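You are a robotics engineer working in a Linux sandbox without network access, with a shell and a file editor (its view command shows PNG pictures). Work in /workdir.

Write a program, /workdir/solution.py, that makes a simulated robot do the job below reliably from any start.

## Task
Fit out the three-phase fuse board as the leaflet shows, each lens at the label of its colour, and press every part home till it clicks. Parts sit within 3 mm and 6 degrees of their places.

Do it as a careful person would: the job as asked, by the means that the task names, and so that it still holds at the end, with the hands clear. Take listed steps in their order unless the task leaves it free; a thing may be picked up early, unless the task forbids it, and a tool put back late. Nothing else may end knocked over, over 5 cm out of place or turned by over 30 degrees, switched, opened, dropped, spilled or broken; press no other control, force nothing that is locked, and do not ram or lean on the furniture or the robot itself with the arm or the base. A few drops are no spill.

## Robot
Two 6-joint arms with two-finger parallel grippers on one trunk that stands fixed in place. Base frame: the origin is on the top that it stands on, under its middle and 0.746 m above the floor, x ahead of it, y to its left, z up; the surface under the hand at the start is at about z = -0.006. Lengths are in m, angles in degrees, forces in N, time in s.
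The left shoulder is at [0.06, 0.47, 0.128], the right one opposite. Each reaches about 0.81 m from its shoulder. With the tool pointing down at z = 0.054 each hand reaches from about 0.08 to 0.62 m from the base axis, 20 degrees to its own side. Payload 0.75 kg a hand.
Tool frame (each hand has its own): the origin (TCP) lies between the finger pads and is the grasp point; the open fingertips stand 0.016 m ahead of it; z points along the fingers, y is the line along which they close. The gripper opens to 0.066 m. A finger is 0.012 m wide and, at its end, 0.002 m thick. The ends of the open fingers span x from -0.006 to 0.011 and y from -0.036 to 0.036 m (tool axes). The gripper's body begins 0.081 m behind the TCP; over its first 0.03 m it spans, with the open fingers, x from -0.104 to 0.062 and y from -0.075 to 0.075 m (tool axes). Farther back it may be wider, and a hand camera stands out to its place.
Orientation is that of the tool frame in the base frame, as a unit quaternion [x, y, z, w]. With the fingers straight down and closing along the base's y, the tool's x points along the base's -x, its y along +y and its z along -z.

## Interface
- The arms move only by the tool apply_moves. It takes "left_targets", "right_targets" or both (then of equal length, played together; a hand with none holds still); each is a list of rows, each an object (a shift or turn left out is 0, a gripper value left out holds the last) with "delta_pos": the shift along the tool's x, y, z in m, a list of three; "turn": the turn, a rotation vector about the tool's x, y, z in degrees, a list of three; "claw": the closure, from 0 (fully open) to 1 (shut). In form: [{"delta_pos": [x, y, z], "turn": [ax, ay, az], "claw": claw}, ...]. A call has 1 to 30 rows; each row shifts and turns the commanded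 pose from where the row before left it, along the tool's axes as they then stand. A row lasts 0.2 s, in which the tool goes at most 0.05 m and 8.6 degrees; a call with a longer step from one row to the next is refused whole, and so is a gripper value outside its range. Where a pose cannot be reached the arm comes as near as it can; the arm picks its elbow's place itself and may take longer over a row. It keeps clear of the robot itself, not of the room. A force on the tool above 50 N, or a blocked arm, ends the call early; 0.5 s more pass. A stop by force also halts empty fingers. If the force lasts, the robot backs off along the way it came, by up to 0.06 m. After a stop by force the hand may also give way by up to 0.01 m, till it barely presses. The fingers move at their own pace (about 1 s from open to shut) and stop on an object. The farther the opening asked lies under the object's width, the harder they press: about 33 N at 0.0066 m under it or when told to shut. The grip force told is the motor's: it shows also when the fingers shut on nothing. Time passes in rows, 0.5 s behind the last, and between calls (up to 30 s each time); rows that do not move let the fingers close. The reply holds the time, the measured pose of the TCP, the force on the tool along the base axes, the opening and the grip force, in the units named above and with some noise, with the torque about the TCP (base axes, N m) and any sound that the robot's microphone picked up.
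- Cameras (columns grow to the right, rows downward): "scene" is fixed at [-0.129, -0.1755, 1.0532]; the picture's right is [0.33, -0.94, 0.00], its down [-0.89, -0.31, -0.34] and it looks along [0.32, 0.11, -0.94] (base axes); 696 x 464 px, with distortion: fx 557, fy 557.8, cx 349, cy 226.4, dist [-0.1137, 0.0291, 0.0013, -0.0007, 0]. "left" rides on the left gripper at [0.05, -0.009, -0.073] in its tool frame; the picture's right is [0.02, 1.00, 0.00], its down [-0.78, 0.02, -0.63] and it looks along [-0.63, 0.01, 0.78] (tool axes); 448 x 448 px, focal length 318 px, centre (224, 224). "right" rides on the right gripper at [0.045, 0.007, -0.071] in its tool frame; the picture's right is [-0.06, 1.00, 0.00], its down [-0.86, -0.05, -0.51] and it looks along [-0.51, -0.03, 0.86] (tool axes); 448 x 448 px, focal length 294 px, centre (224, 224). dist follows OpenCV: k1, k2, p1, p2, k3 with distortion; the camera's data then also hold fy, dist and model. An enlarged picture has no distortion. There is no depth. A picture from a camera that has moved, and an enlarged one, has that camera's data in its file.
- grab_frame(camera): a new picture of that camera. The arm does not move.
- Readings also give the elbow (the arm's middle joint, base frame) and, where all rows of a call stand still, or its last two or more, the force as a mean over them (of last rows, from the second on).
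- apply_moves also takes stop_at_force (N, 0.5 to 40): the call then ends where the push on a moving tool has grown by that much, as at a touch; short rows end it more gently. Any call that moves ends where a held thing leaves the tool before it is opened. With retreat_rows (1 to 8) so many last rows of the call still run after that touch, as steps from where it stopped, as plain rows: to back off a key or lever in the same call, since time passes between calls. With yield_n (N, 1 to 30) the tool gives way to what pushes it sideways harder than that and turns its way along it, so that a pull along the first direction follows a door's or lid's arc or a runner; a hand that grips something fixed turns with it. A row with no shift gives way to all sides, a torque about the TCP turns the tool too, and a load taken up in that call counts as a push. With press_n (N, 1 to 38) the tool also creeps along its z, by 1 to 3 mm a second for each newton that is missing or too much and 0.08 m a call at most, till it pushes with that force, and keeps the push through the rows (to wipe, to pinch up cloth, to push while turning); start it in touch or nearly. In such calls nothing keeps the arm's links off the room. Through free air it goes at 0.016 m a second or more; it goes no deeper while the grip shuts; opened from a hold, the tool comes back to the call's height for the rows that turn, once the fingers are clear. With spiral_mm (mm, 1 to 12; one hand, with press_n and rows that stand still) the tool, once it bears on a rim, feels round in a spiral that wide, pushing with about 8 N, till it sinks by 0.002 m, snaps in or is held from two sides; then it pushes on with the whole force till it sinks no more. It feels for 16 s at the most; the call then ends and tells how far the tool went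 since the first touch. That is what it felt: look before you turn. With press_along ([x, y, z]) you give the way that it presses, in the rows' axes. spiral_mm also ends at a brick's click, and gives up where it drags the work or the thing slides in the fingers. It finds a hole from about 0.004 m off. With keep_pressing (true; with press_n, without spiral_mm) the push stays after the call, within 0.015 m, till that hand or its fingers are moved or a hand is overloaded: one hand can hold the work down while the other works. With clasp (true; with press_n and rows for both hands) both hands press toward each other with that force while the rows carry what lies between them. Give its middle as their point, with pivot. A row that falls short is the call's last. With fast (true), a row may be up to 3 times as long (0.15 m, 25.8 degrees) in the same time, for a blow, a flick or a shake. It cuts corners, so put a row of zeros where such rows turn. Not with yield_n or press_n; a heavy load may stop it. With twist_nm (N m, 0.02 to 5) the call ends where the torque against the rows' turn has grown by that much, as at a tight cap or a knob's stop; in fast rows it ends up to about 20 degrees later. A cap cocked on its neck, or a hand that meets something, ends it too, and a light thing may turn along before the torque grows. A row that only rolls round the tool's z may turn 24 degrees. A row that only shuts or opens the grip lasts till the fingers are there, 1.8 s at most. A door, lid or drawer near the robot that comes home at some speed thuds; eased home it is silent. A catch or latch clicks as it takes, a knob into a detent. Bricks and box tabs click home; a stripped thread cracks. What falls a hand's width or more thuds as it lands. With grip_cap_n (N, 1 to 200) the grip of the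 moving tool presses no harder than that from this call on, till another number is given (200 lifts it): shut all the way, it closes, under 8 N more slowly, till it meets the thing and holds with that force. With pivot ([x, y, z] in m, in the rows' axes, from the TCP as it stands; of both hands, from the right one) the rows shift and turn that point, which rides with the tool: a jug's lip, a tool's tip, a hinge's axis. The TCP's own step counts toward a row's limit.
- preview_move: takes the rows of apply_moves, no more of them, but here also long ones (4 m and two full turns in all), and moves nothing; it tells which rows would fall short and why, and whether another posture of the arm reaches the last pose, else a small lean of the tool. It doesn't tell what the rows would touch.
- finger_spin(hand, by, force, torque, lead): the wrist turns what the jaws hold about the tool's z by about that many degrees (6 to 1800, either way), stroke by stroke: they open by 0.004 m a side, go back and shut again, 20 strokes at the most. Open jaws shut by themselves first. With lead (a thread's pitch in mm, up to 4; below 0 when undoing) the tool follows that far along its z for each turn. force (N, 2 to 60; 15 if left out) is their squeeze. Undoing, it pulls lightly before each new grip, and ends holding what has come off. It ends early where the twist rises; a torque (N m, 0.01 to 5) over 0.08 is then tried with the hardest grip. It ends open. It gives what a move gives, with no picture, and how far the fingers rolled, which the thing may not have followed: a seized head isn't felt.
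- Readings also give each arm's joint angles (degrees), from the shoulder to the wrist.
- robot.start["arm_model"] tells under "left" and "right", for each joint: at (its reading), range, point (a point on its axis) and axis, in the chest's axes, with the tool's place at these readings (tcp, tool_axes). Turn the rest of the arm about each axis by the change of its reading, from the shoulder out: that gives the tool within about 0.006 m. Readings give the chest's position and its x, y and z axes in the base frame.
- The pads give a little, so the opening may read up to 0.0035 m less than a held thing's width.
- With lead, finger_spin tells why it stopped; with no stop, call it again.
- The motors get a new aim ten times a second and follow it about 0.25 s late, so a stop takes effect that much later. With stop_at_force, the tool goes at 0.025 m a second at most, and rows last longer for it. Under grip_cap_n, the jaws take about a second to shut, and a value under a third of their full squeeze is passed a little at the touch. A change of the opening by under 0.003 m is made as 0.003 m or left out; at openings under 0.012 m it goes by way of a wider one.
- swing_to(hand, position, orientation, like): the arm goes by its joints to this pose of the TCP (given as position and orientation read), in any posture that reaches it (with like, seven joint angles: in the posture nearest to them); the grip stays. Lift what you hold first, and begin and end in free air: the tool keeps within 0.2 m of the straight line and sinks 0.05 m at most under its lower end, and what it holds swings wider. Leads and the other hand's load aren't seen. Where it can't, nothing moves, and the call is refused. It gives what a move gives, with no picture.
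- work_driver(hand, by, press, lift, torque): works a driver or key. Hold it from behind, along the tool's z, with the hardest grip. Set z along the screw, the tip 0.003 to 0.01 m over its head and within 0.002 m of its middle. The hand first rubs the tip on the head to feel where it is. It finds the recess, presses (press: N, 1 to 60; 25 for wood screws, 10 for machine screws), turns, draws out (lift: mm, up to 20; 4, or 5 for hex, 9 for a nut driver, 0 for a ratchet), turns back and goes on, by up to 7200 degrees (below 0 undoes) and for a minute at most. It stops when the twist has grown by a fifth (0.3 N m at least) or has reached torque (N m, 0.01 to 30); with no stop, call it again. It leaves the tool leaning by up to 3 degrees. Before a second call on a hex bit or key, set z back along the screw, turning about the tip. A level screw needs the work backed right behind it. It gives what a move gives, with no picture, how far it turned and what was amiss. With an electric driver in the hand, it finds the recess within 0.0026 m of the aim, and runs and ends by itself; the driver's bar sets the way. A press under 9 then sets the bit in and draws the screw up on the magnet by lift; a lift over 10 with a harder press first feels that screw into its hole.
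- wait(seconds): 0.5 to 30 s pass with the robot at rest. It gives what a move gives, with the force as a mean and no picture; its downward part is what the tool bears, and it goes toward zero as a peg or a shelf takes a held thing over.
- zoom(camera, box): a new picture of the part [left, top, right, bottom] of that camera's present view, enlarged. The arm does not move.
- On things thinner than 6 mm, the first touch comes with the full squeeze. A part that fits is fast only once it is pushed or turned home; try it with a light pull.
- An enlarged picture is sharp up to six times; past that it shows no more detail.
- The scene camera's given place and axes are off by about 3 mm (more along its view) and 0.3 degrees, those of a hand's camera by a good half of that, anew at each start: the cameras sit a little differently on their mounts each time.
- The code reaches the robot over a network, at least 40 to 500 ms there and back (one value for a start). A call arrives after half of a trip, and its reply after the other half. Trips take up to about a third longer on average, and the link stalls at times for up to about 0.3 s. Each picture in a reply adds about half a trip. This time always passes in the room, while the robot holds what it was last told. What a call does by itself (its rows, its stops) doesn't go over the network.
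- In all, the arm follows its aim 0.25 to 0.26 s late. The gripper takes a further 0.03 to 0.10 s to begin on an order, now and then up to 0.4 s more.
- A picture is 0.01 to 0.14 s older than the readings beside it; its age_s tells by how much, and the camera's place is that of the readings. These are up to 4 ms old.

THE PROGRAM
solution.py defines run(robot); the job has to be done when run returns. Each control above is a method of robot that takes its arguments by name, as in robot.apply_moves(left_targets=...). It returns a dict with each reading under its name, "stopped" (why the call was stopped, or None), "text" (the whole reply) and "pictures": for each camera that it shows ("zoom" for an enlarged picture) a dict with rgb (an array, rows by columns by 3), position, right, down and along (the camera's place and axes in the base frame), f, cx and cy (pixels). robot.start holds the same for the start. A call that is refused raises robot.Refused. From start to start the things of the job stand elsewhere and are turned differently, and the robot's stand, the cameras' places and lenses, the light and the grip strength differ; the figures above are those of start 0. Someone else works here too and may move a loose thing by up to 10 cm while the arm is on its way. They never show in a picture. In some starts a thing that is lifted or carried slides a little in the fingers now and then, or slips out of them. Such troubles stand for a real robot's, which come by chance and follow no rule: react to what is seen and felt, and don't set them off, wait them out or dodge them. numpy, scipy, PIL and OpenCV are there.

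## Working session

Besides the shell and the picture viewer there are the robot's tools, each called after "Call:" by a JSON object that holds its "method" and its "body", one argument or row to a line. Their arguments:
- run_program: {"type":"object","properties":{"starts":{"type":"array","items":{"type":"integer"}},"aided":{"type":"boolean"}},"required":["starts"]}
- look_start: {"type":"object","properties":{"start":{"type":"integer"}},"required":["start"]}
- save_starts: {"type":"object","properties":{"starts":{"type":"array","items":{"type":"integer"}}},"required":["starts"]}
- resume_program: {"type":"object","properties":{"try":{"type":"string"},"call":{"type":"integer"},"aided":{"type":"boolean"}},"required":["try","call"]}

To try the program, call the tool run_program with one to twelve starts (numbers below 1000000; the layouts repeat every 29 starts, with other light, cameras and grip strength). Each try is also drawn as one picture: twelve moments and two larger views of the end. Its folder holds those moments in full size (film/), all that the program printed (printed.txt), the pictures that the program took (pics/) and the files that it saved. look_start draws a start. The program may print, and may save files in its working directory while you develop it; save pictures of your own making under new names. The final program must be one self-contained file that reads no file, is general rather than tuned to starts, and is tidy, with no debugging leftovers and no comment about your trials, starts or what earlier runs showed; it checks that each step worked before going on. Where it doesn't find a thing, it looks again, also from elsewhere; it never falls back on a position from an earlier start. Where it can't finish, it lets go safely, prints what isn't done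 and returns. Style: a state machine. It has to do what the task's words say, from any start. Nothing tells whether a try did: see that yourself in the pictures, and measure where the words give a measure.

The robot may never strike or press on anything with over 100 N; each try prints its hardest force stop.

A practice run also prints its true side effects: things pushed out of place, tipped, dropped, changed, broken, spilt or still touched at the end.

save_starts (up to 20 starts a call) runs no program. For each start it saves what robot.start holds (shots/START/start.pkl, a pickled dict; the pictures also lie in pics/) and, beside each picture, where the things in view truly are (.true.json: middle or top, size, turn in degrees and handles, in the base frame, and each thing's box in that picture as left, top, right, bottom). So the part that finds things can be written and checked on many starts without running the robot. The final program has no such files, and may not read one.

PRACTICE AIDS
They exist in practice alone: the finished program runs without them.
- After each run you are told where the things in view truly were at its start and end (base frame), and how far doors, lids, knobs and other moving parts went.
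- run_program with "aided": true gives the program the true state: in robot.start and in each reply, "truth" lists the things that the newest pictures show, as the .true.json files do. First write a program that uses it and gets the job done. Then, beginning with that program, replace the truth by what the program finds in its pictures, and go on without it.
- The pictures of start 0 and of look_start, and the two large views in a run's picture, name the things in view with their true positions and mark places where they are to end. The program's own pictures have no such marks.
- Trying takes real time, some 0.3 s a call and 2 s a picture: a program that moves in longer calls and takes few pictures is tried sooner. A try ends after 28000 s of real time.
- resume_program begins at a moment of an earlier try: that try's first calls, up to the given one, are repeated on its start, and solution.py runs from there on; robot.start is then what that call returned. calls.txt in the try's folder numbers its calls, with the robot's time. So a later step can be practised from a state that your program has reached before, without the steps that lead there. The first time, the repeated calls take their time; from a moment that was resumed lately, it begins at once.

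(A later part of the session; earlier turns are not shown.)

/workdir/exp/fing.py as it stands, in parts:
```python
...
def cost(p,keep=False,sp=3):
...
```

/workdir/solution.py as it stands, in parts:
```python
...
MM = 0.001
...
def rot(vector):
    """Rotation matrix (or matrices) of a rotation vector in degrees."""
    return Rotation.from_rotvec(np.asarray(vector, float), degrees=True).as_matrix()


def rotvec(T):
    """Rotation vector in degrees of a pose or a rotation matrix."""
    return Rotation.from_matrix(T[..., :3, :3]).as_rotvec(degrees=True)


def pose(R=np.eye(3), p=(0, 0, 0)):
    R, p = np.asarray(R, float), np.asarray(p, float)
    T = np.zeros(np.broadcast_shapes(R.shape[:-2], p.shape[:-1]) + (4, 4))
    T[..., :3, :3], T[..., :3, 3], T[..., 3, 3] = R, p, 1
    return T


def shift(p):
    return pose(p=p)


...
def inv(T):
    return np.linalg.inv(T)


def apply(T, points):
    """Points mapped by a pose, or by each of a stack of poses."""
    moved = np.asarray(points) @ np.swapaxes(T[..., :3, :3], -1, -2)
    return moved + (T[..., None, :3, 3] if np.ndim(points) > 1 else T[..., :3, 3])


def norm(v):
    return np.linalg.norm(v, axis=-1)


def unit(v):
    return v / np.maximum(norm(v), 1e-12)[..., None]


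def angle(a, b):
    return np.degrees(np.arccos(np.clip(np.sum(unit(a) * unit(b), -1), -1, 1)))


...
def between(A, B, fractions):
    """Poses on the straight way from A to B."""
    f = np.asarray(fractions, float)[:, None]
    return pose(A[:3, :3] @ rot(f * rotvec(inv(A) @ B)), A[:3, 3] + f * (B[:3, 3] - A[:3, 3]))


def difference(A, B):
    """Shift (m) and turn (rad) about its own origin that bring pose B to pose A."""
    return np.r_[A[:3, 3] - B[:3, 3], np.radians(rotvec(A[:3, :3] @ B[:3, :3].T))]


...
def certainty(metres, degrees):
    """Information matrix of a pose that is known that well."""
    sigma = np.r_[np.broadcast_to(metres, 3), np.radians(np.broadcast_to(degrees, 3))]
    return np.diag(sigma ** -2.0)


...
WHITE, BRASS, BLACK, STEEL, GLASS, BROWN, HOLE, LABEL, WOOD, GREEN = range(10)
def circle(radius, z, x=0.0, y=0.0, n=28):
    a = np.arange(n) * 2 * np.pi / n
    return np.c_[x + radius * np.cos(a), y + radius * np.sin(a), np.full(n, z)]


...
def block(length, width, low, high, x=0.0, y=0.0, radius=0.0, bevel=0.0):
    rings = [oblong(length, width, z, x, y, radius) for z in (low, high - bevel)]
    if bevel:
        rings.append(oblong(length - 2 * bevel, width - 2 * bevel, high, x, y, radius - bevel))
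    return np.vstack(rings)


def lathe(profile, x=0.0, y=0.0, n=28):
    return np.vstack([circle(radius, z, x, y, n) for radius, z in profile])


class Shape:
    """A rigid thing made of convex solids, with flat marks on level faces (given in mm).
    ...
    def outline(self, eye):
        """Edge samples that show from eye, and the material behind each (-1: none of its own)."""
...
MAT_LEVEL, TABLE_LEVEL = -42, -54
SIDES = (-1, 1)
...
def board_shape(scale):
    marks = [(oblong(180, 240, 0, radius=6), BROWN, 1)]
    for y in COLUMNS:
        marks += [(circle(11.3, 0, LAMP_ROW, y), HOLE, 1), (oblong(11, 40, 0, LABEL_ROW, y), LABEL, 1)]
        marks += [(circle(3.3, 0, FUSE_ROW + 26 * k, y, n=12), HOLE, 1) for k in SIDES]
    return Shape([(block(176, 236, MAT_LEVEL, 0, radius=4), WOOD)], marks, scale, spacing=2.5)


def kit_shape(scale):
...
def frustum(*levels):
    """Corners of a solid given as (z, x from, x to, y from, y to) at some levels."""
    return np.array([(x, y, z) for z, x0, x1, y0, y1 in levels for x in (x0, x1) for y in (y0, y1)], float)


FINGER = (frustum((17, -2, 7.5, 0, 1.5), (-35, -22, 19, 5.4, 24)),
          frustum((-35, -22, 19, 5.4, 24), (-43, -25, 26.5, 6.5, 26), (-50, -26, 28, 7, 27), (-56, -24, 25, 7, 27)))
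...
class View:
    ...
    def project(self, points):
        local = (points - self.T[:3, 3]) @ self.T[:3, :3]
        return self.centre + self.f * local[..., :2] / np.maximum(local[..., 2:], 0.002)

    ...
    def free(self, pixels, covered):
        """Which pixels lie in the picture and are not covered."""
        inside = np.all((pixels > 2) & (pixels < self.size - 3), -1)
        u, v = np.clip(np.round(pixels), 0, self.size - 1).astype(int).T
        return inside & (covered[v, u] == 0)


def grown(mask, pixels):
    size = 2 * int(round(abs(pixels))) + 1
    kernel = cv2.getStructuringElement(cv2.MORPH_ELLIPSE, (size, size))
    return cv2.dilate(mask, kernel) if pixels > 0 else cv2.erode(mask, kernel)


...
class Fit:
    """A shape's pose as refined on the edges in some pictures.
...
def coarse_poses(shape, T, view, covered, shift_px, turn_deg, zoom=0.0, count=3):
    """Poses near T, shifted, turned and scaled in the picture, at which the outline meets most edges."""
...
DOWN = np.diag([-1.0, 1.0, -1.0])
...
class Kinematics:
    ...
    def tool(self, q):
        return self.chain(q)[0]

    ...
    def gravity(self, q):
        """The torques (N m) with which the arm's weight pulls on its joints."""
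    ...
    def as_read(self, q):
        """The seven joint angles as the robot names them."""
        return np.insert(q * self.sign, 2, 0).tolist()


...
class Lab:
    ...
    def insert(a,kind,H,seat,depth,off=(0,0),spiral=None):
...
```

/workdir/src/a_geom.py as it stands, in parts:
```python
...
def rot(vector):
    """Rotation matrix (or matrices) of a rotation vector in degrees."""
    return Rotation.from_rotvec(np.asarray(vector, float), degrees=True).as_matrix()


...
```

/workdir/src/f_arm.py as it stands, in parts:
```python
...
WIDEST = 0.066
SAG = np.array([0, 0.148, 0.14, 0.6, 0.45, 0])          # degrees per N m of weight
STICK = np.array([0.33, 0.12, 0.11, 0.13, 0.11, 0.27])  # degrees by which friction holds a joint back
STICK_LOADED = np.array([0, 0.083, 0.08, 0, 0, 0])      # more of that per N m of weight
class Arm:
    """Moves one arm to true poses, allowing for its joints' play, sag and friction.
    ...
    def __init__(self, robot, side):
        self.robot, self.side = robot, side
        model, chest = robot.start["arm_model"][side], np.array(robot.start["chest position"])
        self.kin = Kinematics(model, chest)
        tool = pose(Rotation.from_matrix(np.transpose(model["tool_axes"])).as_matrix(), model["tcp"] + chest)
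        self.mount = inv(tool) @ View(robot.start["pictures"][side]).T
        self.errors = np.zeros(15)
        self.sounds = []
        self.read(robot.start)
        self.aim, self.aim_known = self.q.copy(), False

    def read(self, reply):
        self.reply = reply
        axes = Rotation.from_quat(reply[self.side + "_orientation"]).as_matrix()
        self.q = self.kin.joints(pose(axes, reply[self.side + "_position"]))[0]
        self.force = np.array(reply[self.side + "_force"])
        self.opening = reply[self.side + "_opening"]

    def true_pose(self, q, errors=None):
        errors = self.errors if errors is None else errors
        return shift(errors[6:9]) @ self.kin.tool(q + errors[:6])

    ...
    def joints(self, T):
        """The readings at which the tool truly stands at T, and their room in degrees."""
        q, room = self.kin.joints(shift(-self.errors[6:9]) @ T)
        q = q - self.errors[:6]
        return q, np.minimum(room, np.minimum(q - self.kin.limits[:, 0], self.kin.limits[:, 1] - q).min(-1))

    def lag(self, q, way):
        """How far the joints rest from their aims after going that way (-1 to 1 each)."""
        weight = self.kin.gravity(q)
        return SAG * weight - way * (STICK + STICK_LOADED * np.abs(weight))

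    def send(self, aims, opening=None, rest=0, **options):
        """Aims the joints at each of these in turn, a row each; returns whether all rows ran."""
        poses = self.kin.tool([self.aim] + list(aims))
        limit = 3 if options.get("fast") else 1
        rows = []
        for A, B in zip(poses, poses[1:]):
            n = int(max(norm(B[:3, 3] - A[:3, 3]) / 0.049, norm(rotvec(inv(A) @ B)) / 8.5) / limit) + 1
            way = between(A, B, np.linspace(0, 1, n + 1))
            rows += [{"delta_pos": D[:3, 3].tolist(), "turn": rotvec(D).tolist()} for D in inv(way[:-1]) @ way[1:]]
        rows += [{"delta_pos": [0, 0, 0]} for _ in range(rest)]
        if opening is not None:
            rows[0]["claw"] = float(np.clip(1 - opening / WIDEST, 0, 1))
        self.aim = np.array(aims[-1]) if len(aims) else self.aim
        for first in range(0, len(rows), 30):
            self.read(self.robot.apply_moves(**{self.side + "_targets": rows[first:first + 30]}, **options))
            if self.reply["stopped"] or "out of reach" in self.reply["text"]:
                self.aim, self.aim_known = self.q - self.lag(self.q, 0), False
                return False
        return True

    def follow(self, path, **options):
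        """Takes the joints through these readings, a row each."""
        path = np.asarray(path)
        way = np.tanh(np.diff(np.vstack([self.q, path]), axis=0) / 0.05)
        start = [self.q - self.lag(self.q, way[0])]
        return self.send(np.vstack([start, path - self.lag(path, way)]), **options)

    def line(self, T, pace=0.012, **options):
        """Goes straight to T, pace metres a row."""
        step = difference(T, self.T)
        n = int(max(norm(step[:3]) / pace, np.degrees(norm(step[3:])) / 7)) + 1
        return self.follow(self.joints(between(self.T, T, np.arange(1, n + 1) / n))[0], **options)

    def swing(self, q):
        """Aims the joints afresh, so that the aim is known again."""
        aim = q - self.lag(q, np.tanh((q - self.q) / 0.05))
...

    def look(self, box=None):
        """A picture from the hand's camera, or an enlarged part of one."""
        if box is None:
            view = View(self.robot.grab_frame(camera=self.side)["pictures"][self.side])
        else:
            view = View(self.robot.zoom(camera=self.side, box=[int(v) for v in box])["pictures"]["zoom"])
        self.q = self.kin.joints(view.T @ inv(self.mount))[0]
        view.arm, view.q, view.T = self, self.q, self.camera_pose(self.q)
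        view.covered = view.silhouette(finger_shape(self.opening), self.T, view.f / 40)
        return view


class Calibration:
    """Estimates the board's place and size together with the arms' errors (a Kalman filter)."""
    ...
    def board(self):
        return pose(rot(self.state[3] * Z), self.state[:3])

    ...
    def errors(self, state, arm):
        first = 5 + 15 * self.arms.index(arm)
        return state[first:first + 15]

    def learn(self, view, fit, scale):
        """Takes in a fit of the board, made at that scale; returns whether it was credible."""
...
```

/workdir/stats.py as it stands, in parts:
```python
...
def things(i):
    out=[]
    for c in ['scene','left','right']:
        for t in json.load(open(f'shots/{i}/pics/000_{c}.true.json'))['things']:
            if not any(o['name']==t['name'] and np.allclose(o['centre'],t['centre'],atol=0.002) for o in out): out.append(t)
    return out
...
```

```bash
cd /workdir && python3 - <<'E'
s=open('src/f_arm.py').read()
a=s.index('    def lag(self'); b=s.index('    def look(self')
new='''    def lag(self, q, way):
        """How far the joints rest from their aims after going that way (-1 to 1 each)."""
        weight = self.kin.gravity(q)
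        learnt = (self.bias[0] * (1 - way) + self.bias[1] * (1 + way)) / 2
        return SAG * weight - way * (STICK + STICK_LOADED * np.abs(weight)) + learnt

    def send(self, aims=(), opening=None, rest=0, **options):
        """Aims the joints at each of these in turn, a row each; returns whether all rows ran."""
        poses = self.kin.tool([self.aim] + list(aims))
        limit = 3 if options.get("fast") else 1
        rows = []
        for A, B in zip(poses, poses[1:]):
            n = int(max(norm(B[:3, 3] - A[:3, 3]) / 0.049, norm(rotvec(inv(A) @ B)) / 8.5) / limit) + 1
            way = between(A, B, np.linspace(0, 1, n + 1))
            rows += [{"delta_pos": D[:3, 3].tolist(), "turn": rotvec(D).tolist()} for D in inv(way[:-1]) @ way[1:]]
        rows += [{"delta_pos": [0, 0, 0]} for _ in range(rest)]
        if opening is not None:
            rows[0]["claw"] = float(np.clip(1 - opening / WIDEST, 0, 1))
        self.aim = np.array(aims[-1]) if len(aims) else self.aim
        for first in range(0, len(rows), 30):
            self.read(self.robot.apply_moves(**{self.side + "_targets": rows[first:first + 30]}, **options))
            if self.reply["stopped"] or "out of reach" in self.reply["text"]:
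                self.aim, self.aim_known = self.q.copy(), False
                return False
        return True

    def follow(self, path, learn=False, **options):
        """Takes the joints through these readings, a row each; in free air it can learn their lag."""
        path = np.asarray(path)
        ahead = path[np.minimum(np.arange(len(path)) + 1, len(path) - 1)]
        way = np.tanh((ahead - np.vstack([self.q, self.q, path])[:len(path)]) / 0.06)
        start = [self.q - self.lag(self.q, way[0])]
        done = self.send(np.vstack([start, path - self.lag(path, way)]), **options)
        if done and learn:
            miss = np.clip(self.q - path[-1], -0.4, 0.4)
            self.bias = np.clip(self.bias + 0.8 * miss * np.clip([-way[-1], way[-1]], 0, 1), -0.6, 0.6)
        return done

    def line(self, T, pace=0.012, **options):
        """Goes straight to T, pace metres a row."""
        step = difference(T, self.T)
        n = int(max(norm(step[:3]) / pace, np.degrees(norm(step[3:])) / 7)) + 1
        return self.follow(self.joints(between(self.T, T, np.arange(1, n + 1) / n))[0], **options)

    def glide(self, path, **options):
        """Runs along a path of joint readings, easing in and out."""
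        path = np.vstack([self.q, path])
        poses = self.kin.tool(path)
        steps = np.max([norm(np.diff(poses[:, :3, 3], axis=0)) / 0.05, norm(rotvec(inv(poses[:-1]) @ poses[1:])) / 15,
                        np.abs(np.diff(path, axis=0) / [9, 8, 9, 14, 12, 18]).max(1)], 0)
        gone = np.r_[0, np.cumsum(steps + 1e-9)]
        rows = np.arange(int(gone[-1]) + 3)
        progress = np.cumsum(np.minimum(np.minimum(rows, rows[::-1]) + 0.7, 2.5))
        places = progress / progress[-1] * gone[-1]
        return self.follow(np.transpose([np.interp(places, gone, joint) for joint in path.T]), fast=True, **options)

    def swing(self, q):
        """Aims the joints afresh, so that the aim is known again."""
        aim = q - self.lag(q, np.tanh((q - self.q) / 0.06))
        T = self.kin.tool(aim)
        self.read(self.robot.swing_to(hand=self.side, position=T[:3, 3].tolist(), like=self.kin.as_read(aim),
                                      orientation=Rotation.from_matrix(T[:3, :3]).as_quat().tolist()))
        self.aim, self.aim_known = aim, not self.reply["stopped"]

'''
s=s[:a]+new+s[b:]
s=s.replace("        self.sounds = []\n","        self.bias = np.zeros((2, 6))\n        self.clicks = 0\n")
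s=s.replace('''        self.opening = reply[self.side + "_opening"]
''','''        self.opening = reply[self.side + "_opening"]
        self.clicks += any(line.startswith("heard") and ("snap" in line or "click" in line)
                           for line in reply["text"].splitlines())
''')
s=s.replace("        self.aim, self.aim_known = self.q.copy(), False\n\n    def read","        self.aim, self.aim_known = self.q.copy(), False\n        self.home = self.joints(pose(DOWN, self.kin.shoulder + [0.19, 0, 0.1]))[0]\n\n    def read")
open('src/f_arm.py','w').write(s)
E
cat > src/g_terrain.py <<'E'


# ---------------------------------------------------------------- keeping clear

class Terrain:
    """The heights of the things on the table, on a grid."""

    CELL, CORNER, SIZE = 2.5 * MM, np.array([-0.25, -0.9]), np.array([460, 720])

    def __init__(self, level, things):
        heights = np.full(self.SIZE, level, np.float32)
        for shape, T in things:
            for corners, planes in zip(shape.corners, shape.planes):
                window = tuple(slice(index.min(), index.max() + 1) for index in self.cells(apply(T, corners)))
                places = np.moveaxis(np.mgrid[window], 0, -1) * self.CELL + self.CORNER
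                planes = planes @ inv(T) + [0, 0, 1e-9, 0]
                cuts = -(places @ planes[:, :2].T + planes[:, 3]) / planes[:, 2]
                top, bottom = cuts[..., planes[:, 2] > 0].min(-1), cuts[..., planes[:, 2] < 0].max(-1)
                heights[window] = np.maximum(heights[window], np.where(top > bottom, top, level))
        self.maps = {0: heights}

    def cells(self, points):
        index = np.clip((points[..., :2] - self.CORNER) / self.CELL + 0.5, 0, self.SIZE - 1).astype(int)
        return index[..., 0], index[..., 1]

    def height(self, points, margin=0):
        """The height of the highest thing within margin mm of each point."""
        if margin not in self.maps:
            self.maps[margin] = grown(self.maps[0], margin * MM / self.CELL)
        return self.maps[margin][self.cells(points)]

    def depth(self, points, margin=0):
        """How far the lowest of a set of points lies under that height."""
        return (self.height(points, margin) - points[..., 2]).max(-1)


def ring(corners, z):
    """Points round a level polygon that is mirrored in y."""
    corners = np.array(corners + [(x, -y) for x, y in corners[::-1]], float)
    points = [np.linspace(a, b, int(norm(b - a) / 25) + 1, endpoint=False)
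              for a, b in zip(corners, np.roll(corners, -1, 0))]
    return np.insert(np.vstack(points), 2, z, 1)


HAND_POINTS = MM * np.vstack([ring([(28, 60), (-26, 60)], -50), ring([(62, 18), (25, 75), (-35, 75)], -70),
                              ring([(-50, 70), (-108, 32)], -86), ring([(35, 50), (-112, 32)], -140),
                              ring([(40, 40), (-40, 40)], -200)])


def finger_points(opening):
    """Points on the two fingers, for one opening or for each of several."""
    tip, root = FINGER[0].reshape(2, 4, 3)
    levels = tip + np.array([0, 0.1, 0.22, 0.38, 0.62, 1])[:, None, None] * (root - tip)
    points = MM * np.concatenate([levels, (levels[:, :2] + levels[:, 2:]) / 2], 1).reshape(-1, 3)
    points = points + np.asarray(opening)[..., None, None] / 2 * Y
    return np.concatenate([points, points * [1, -1, 1]], -2)


def clear_path(arm, goal, terrain, load):
    """Joint readings that lead to goal, with the shoulder raised so far that the hand passes over things."""
    points = np.vstack([HAND_POINTS, finger_points(WIDEST), load])
    raises = np.arange(0, 40, 1.5)[:, None] * np.eye(6)[1]
    straight = np.linspace(arm.q, goal, 30)
    bulge = np.sin(np.linspace(0, np.pi, 30))[:, None] * [0, 1, 1, 1, 1, 0]
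    found = []
    for drawn_in in (0, 0.4, 0.8):
        paths = (straight + drawn_in * bulge * (arm.home - straight))[:, None] - raises
        depths = terrain.depth(apply(arm.true_pose(paths), points), 18) + 0.014
        costs = 1000 * np.maximum(depths, 0) + raises[:, 1] / 10 + 1000 * (paths[..., 1] < arm.kin.limits[1, 0] + 3)
        best = costs.argmin(1)
        best = np.minimum(np.maximum.accumulate(best), np.maximum.accumulate(best[::-1])[::-1])
        found.append((costs.min(1).max() + 2 * drawn_in, paths[np.arange(30), best]))
    path = min(found, key=lambda each: each[0])[1]
    return np.vstack([np.maximum(path, arm.kin.limits[:, 0] + 2), goal])


def viewpoint(arm, target, distance, terrain, way=-Z):
    """Joint readings at which the hand's camera looks at target about that way, and their cost."""
    leans = [0 * Z] + [rot(a * Z) @ X * lean for lean in (12, 24, 36) for a in range(0, 360, 30)]
    R = (rot(leans)[:, None] @ rot(np.arange(0, 360, 20)[:, None] * Z) @ DOWN).reshape(-1, 3, 3)
    rays = R @ unit(np.array([0, -0.2, 1]))
    tools = pose(R, target - distance * rays) @ inv(arm.mount)
    q, room = arm.joints(tools)
    blocked = terrain.depth(apply(tools, np.vstack([HAND_POINTS, finger_points(WIDEST)])), 18) > -0.02
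    costs = angle(rays, way) + 0.08 * np.abs(q - arm.q).max(1) + 1000 * (blocked | (room < 8))
    return q[costs.argmin()], costs.min()
E
cat > exp/common.py <<'E'
import pickle, time
np.set_printoptions(precision=2,suppress=True,linewidth=200)
KIND={'porcelain fuse base':'base','panel lamp body':'lamp','porcelain fuse carrier':'carrier','lamp lens':'lens'}
NP=[0]
def show(view,items,tag=''):
    im=np.ascontiguousarray(np.clip(view.rgb,0,255).astype(np.uint8)[...,::-1])
    for shape,T in items:
        idx,_=shape.outline(apply(inv(T),view.T[:3,3]))
        W=apply(T,shape.point[idx]); W=W[(W-view.T[:3,3])@view.T[:3,2]>0.01]
        for u,v in view.project(W):
            if abs(u)<5000 and abs(v)<5000: cv2.circle(im,(int(u*8),int(v*8)),5,(255,0,255),-1,cv2.LINE_AA,3)
    cv2.imwrite(f'v{NP[0]:03d}_{tag}.jpg',im); NP[0]+=1
class Spy:
    def __init__(s,r): s.r=r; s.start=r.start; s.Refused=r.Refused; s.n=0; s.truth=r.start.get('truth'); s.log=[]; s.clock=0
    def __getattr__(s,name):
        def call(**kw):
            s.n+=1; r=getattr(s.r,name)(**kw); s.truth=r.get('truth'); s.clock=r.get('clock',s.clock)
            s.log.append((name,kw,{k:v for k,v in r.items() if k!='pictures'}))
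            x=[l for l in r['text'].split('\n') if not l.startswith(('left_','right_','chest','clock','left joints','right joints','taken','stops so far')) and 'times; it has' not in l]
            if x or r['stopped']: print('   [',s.n,name,r['stopped'],x,']')
            return r
        return call
E
cat > exp/e6.py <<'E'
def room(B,s):
    level=B[2,3]+TABLE_LEVEL*s*MM
    K=B@shift([0,0,TABLE_LEVEL*s*MM])
    leaf=Shape([(frustum((0,148,380,-290,290),(290,350,380,-290,290)),WHITE),(block(200,1800,0,900,490),WHITE)]+[(block(1200,200,0,900,0,830*k),WHITE) for k in SIDES],spacing=500)
    stand=Shape([(lathe([(58,0),(58,30)]),BLACK),(lathe([(25,0),(25,600)]),BLACK)]+[x for k in SIDES for x in ((block(330,220,0,22,0,470*k),BLACK),(lathe([(70,0),(55,170)],60,470*k),BLACK))],spacing=500)
    return Terrain(level,[(kit_shape(s),B),(board_shape(s),B),(leaf,K),(stand,shift([0,0,level]))])
def run(robot):
    robot=Spy(robot); arms=[Arm(robot,'left'),Arm(robot,'right')]; views=[]; moves=[]
    def look(a,tag,box=None):
        v=a.look(box); views.append(dict(n=robot.n,side=a.side,q=v.q,opening=a.opening,tag=tag,box=box,truth=robot.truth)); return v
    def go(a,q,ter):
        t=robot.clock; ok=a.glide(clear_path(a,q,ter,np.zeros((0,3))),rest=1); print('go',a.side,ok,round(robot.clock-t,1),q,a.q-q)
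        moves.append((a.side,a.aim.copy(),a.q.copy(),a.force,a.reply[a.side+'_torque']))
        if not a.aim_known: a.swing(q)
    for a in arms: a.swing(a.home)
    s=0.96; B=shift([0.34,0,0.049]); ter=room(shift([0.30,0,0.049]),s); board=board_shape(s)
    a=arms[0]; go(a,viewpoint(a,B[:3,3],0.36,ter)[0],ter); v=look(a,'find')
    t=time.process_time()
    fits=[Fit(board,C,[v],certainty(0.02,4),(10,5,3)) for y in np.arange(-0.2,0.21,0.1) for C in coarse_poses(board,shift([0,y,0])@B,v,v.covered,50,15,0.05,2)]
    f=max(fits,key=lambda f:f.support); print('find',[round(f.support,2) for f in fits],time.process_time()-t); show(v,[(board,f.T)],'find')
    cal=Calibration(arms,pose(f.T[:3,:3],[*f.T[:2,3],0.049]),s); print(cal.learn(v,f,s),cal.surprise)
    for a in arms:
        sg=np.sign(a.kin.shoulder[1]); ter=room(cal.board,cal.scale)
        for k,(d,way) in enumerate(((0.3,[0.5,0,-1]),(0.2,[0.1,-0.6*sg,-1]),(0.2,[-0.2,0,-1]))):
            go(a,viewpoint(a,cal.board[:3,3]+[0,sg*0.02,0],d,ter,np.array(way))[0],ter); v=look(a,'cal'); s=cal.scale; board=board_shape(s)
            f=max((Fit(board,T,[v],certainty(0.02,4),(12,6,3)) for T in coarse_poses(board,cal.board,v,v.covered,45,6,0.04)),key=lambda f:f.support)
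            ok=cal.learn(v,f,s); print('cal',a.side,round(f.support,2),ok,round(cal.surprise,1),cal.state[:3]/MM,cal.state[3].round(2),round(cal.scale,4),a.errors[:6])
        for k,P in enumerate([apply(cal.board,np.array([0.13,0.24*sg,-0.04])),[0.24,0.38*sg,0.01],[0.17,0.12*sg,0.01],[0.45,0.47*sg,0.01]]):
            go(a,viewpoint(a,np.array(P),0.33,ter)[0],ter); v=look(a,'survey'); tr=robot.truth
            show(v,[(board,cal.board),(kit_shape(cal.scale),cal.board)],'survey')
            for t in tr:
                if t['name'] in KIND:
                    p=np.array(t['centre']); u=v.project(p); r=0.06*v.f/((p-v.T[:3,3])@v.T[:3,2])
                    if v.free(u[None],v.covered)[0] and norm(p[:2]-P[:2])<0.17:
                        u=np.clip(u,r+1,446-r); look(a,'zoom',[*(u-r),*(u+r)])
        go(a,a.home,ter)
    pickle.dump(dict(views=views,state=cal.state,moves=moves,start=robot.start),open('log.pkl','wb'))
    print('clock',robot.clock); print(' '*3000)
E
cat src/*.py exp/common.py exp/e6.py > solution.py && python3 - <<'E'
exec(open('solution.py').read())
class R: pass
r=R(); r.start=pickle.load(open('shots/16/start.pkl','rb'))
t=time.time(); B=pose(rot(-5*Z),[0.32,-0.16,0.049]); ter=room(B,0.96); print(time.time()-t)
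for side in ('left','right'):
  a=Arm(r,side); a.q=a.home; sg=np.sign(a.kin.shoulder[1]); print(a.home)
  for P,d,way in [(B[:3,3],0.3,[0.5,0,-1]),(B[:3,3],0.2,[0.1,-0.6*sg,-1]),(B[:3,3],0.2,[-0.2,0,-1])]+[(np.array(P),0.33,-Z) for P in [apply(B,np.array([0.13,0.24*sg,-0.04])),[0.24,0.38*sg,0.01],[0.17,0.12*sg,0.01],[0.45,0.47*sg,0.01]]]:
    t=time.time(); q,c=viewpoint(a,P,d,ter,np.array(way)); p=clear_path(a,q,ter,np.zeros((0,3))); a.q=q; print(side,q,round(c,1),a.T[:3,3],a.T[:3,2],round(time.time()-t,2), a.true_pose(p)[:,2,3].min().round(2))
E
```

```text
0.03794503211975098
[  0.   -32.23 119.52   0.    92.72   0.  ]Traceback (most recent call last):
  File "<stdin>", line 8, in <module>
  File "<string>", line 785, in clear_path
  File "<string>", line 580, in true_pose
  File "<string>", line 503, in tool
  File "<string>", line 491, in chain
  File "<string>", line 471, in about
  File "<string>", line 17, in rot
  File "scipy/spatial/transform/_rotation.pyx", line 1280, in scipy.spatial.transform._rotation.Rotation.from_rotvec
ValueError: Expected `rot_vec` to have shape (3,) or (N, 3), got (30, 27, 3)
```

```bash
cd /workdir && python3 - <<'E'
s=open('src/a_geom.py').read()
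s=s.replace('''    return Rotation.from_rotvec(np.asarray(vector, float), degrees=True).as_matrix()
''','''    vector = np.array(vector, float)
    return Rotation.from_rotvec(vector.reshape(-1, 3), degrees=True).as_matrix().reshape(vector.shape + (3,))
''')
open('src/a_geom.py','w').write(s)
E
cat src/*.py exp/common.py exp/e6.py > solution.py && python3 - <<'E'
exec(open('solution.py').read())
class R: pass
r=R(); r.start=pickle.load(open('shots/16/start.pkl','rb'))
t=time.time(); B=pose(rot(-5*Z),[0.32,-0.16,0.049]); ter=room(B,0.96); print(time.time()-t)
for side in ('left','right'):
  a=Arm(r,side); a.q=a.home; sg=np.sign(a.kin.shoulder[1]); print(a.home)
  for P,d,way in [(np.array([0.34,0,0.049]),0.36,-Z),(B[:3,3],0.3,[0.5,0,-1]),(B[:3,3],0.2,[0.1,-0.6*sg,-1]),(B[:3,3],0.2,[-0.2,0,-1])]+[(np.array(P),0.33,-Z) for P in [apply(B,np.array([0.13,0.24*sg,-0.04])),[0.24,0.38*sg,0.01],[0.17,0.12*sg,0.01],[0.45,0.47*sg,0.01]]]:
    t=time.time(); q,c=viewpoint(a,P,d,ter,np.array(way)); p=clear_path(a,q,ter,np.zeros((0,3))); a.q=q; print(side,q,round(c,1),a.T[:3,3],a.T[:3,2],round(time.time()-t,2), a.true_pose(p)[:,2,3].min().round(2))
E
```

```text
0.03767657279968262
[  0.   -32.23 119.52   0.    92.72   0.  ]
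left [ -60.22   22.71   43.89   -0.75   86.41 -164.72] 17.3 [0.32 0.   0.32] [ 0.21 -0.4  -0.89] 0.02 0.23
left [ -75.82   22.95   66.2    12.65   48.29 -157.96] 14.6 [ 0.24 -0.11  0.24] [ 0.32 -0.62 -0.72] 0.01 0.24
left [-53.95  37.8   62.59 -49.26  56.   -71.59] 8.6 [ 0.32 -0.1   0.15] [-0.24 -0.74 -0.63] 0.01 0.15
left [ -60.96   42.22   46.48  -20.26   58.54 -141.17] 21.5 [ 0.33 -0.13  0.16] [ 0.   -0.62 -0.79] 0.01 0.15
left [ -37.75   33.35   39.94  -15.02   85.1  -145.75] 4.3 [0.48 0.08 0.25] [ 0.13 -0.42 -0.9 ] 0.01 0.16
left [  0.73 -33.17 118.92 -26.05  93.91 -86.89] 7.0 [0.25 0.38 0.25] [ 0.   -0.44 -0.9 ] 0.01 0.25
left [-58.04   0.73  87.99 -25.99  91.79 -84.48] 5.4 [0.18 0.12 0.25] [-0.38 -0.22 -0.9 ] 0.01 0.25
left [  -1.38  -13.21  103.52   -0.25   62.68 -165.68] 10.6 [0.44 0.46 0.25] [ 0.45 -0.01 -0.89] 0.01 0.25
[  0.   -32.23 119.52   0.    92.71   0.  ]
right [ 57.17  22.58  41.83   6.81  94.61 141.66] 17.4 [ 0.32 -0.03  0.33] [ 0.09  0.36 -0.93] 0.01 0.23
right [58.95 -4.49 89.95 -1.38 87.63 61.59] 9.0 [ 0.25 -0.17  0.26] [ 0.08  0.09 -0.99] 0.01 0.26
right [ 18.61  -0.35 118.21  49.82  67.69  34.04] 5.8 [ 0.33 -0.23  0.15] [-0.17  0.69 -0.71] 0.01 0.15
right [32.65 22.23 77.14 26.   94.78 79.09] 6.1 [ 0.37 -0.17  0.16] [-0.43  0.24 -0.87] 0.01 0.15
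right [-4.16  3.3  82.49 19.66 95.38 81.84] 3.6 [ 0.44 -0.43  0.26] [-0.    0.34 -0.94] 0.01 0.16
right [  0.97 -32.64 116.06  19.73  95.89  87.47] 3.6 [ 0.25 -0.4   0.26] [-0.    0.34 -0.94] 0.01 0.26
right [58.91  1.1  85.02 19.67 94.04 84.62] 5.3 [ 0.19 -0.12  0.26] [-0.29  0.17 -0.94] 0.01 0.26
right [ -8.77  -7.11  94.43  12.45  77.45 134.48] 6.1 [ 0.44 -0.49  0.26] [ 0.29  0.17 -0.94] 0.01 0.26
```

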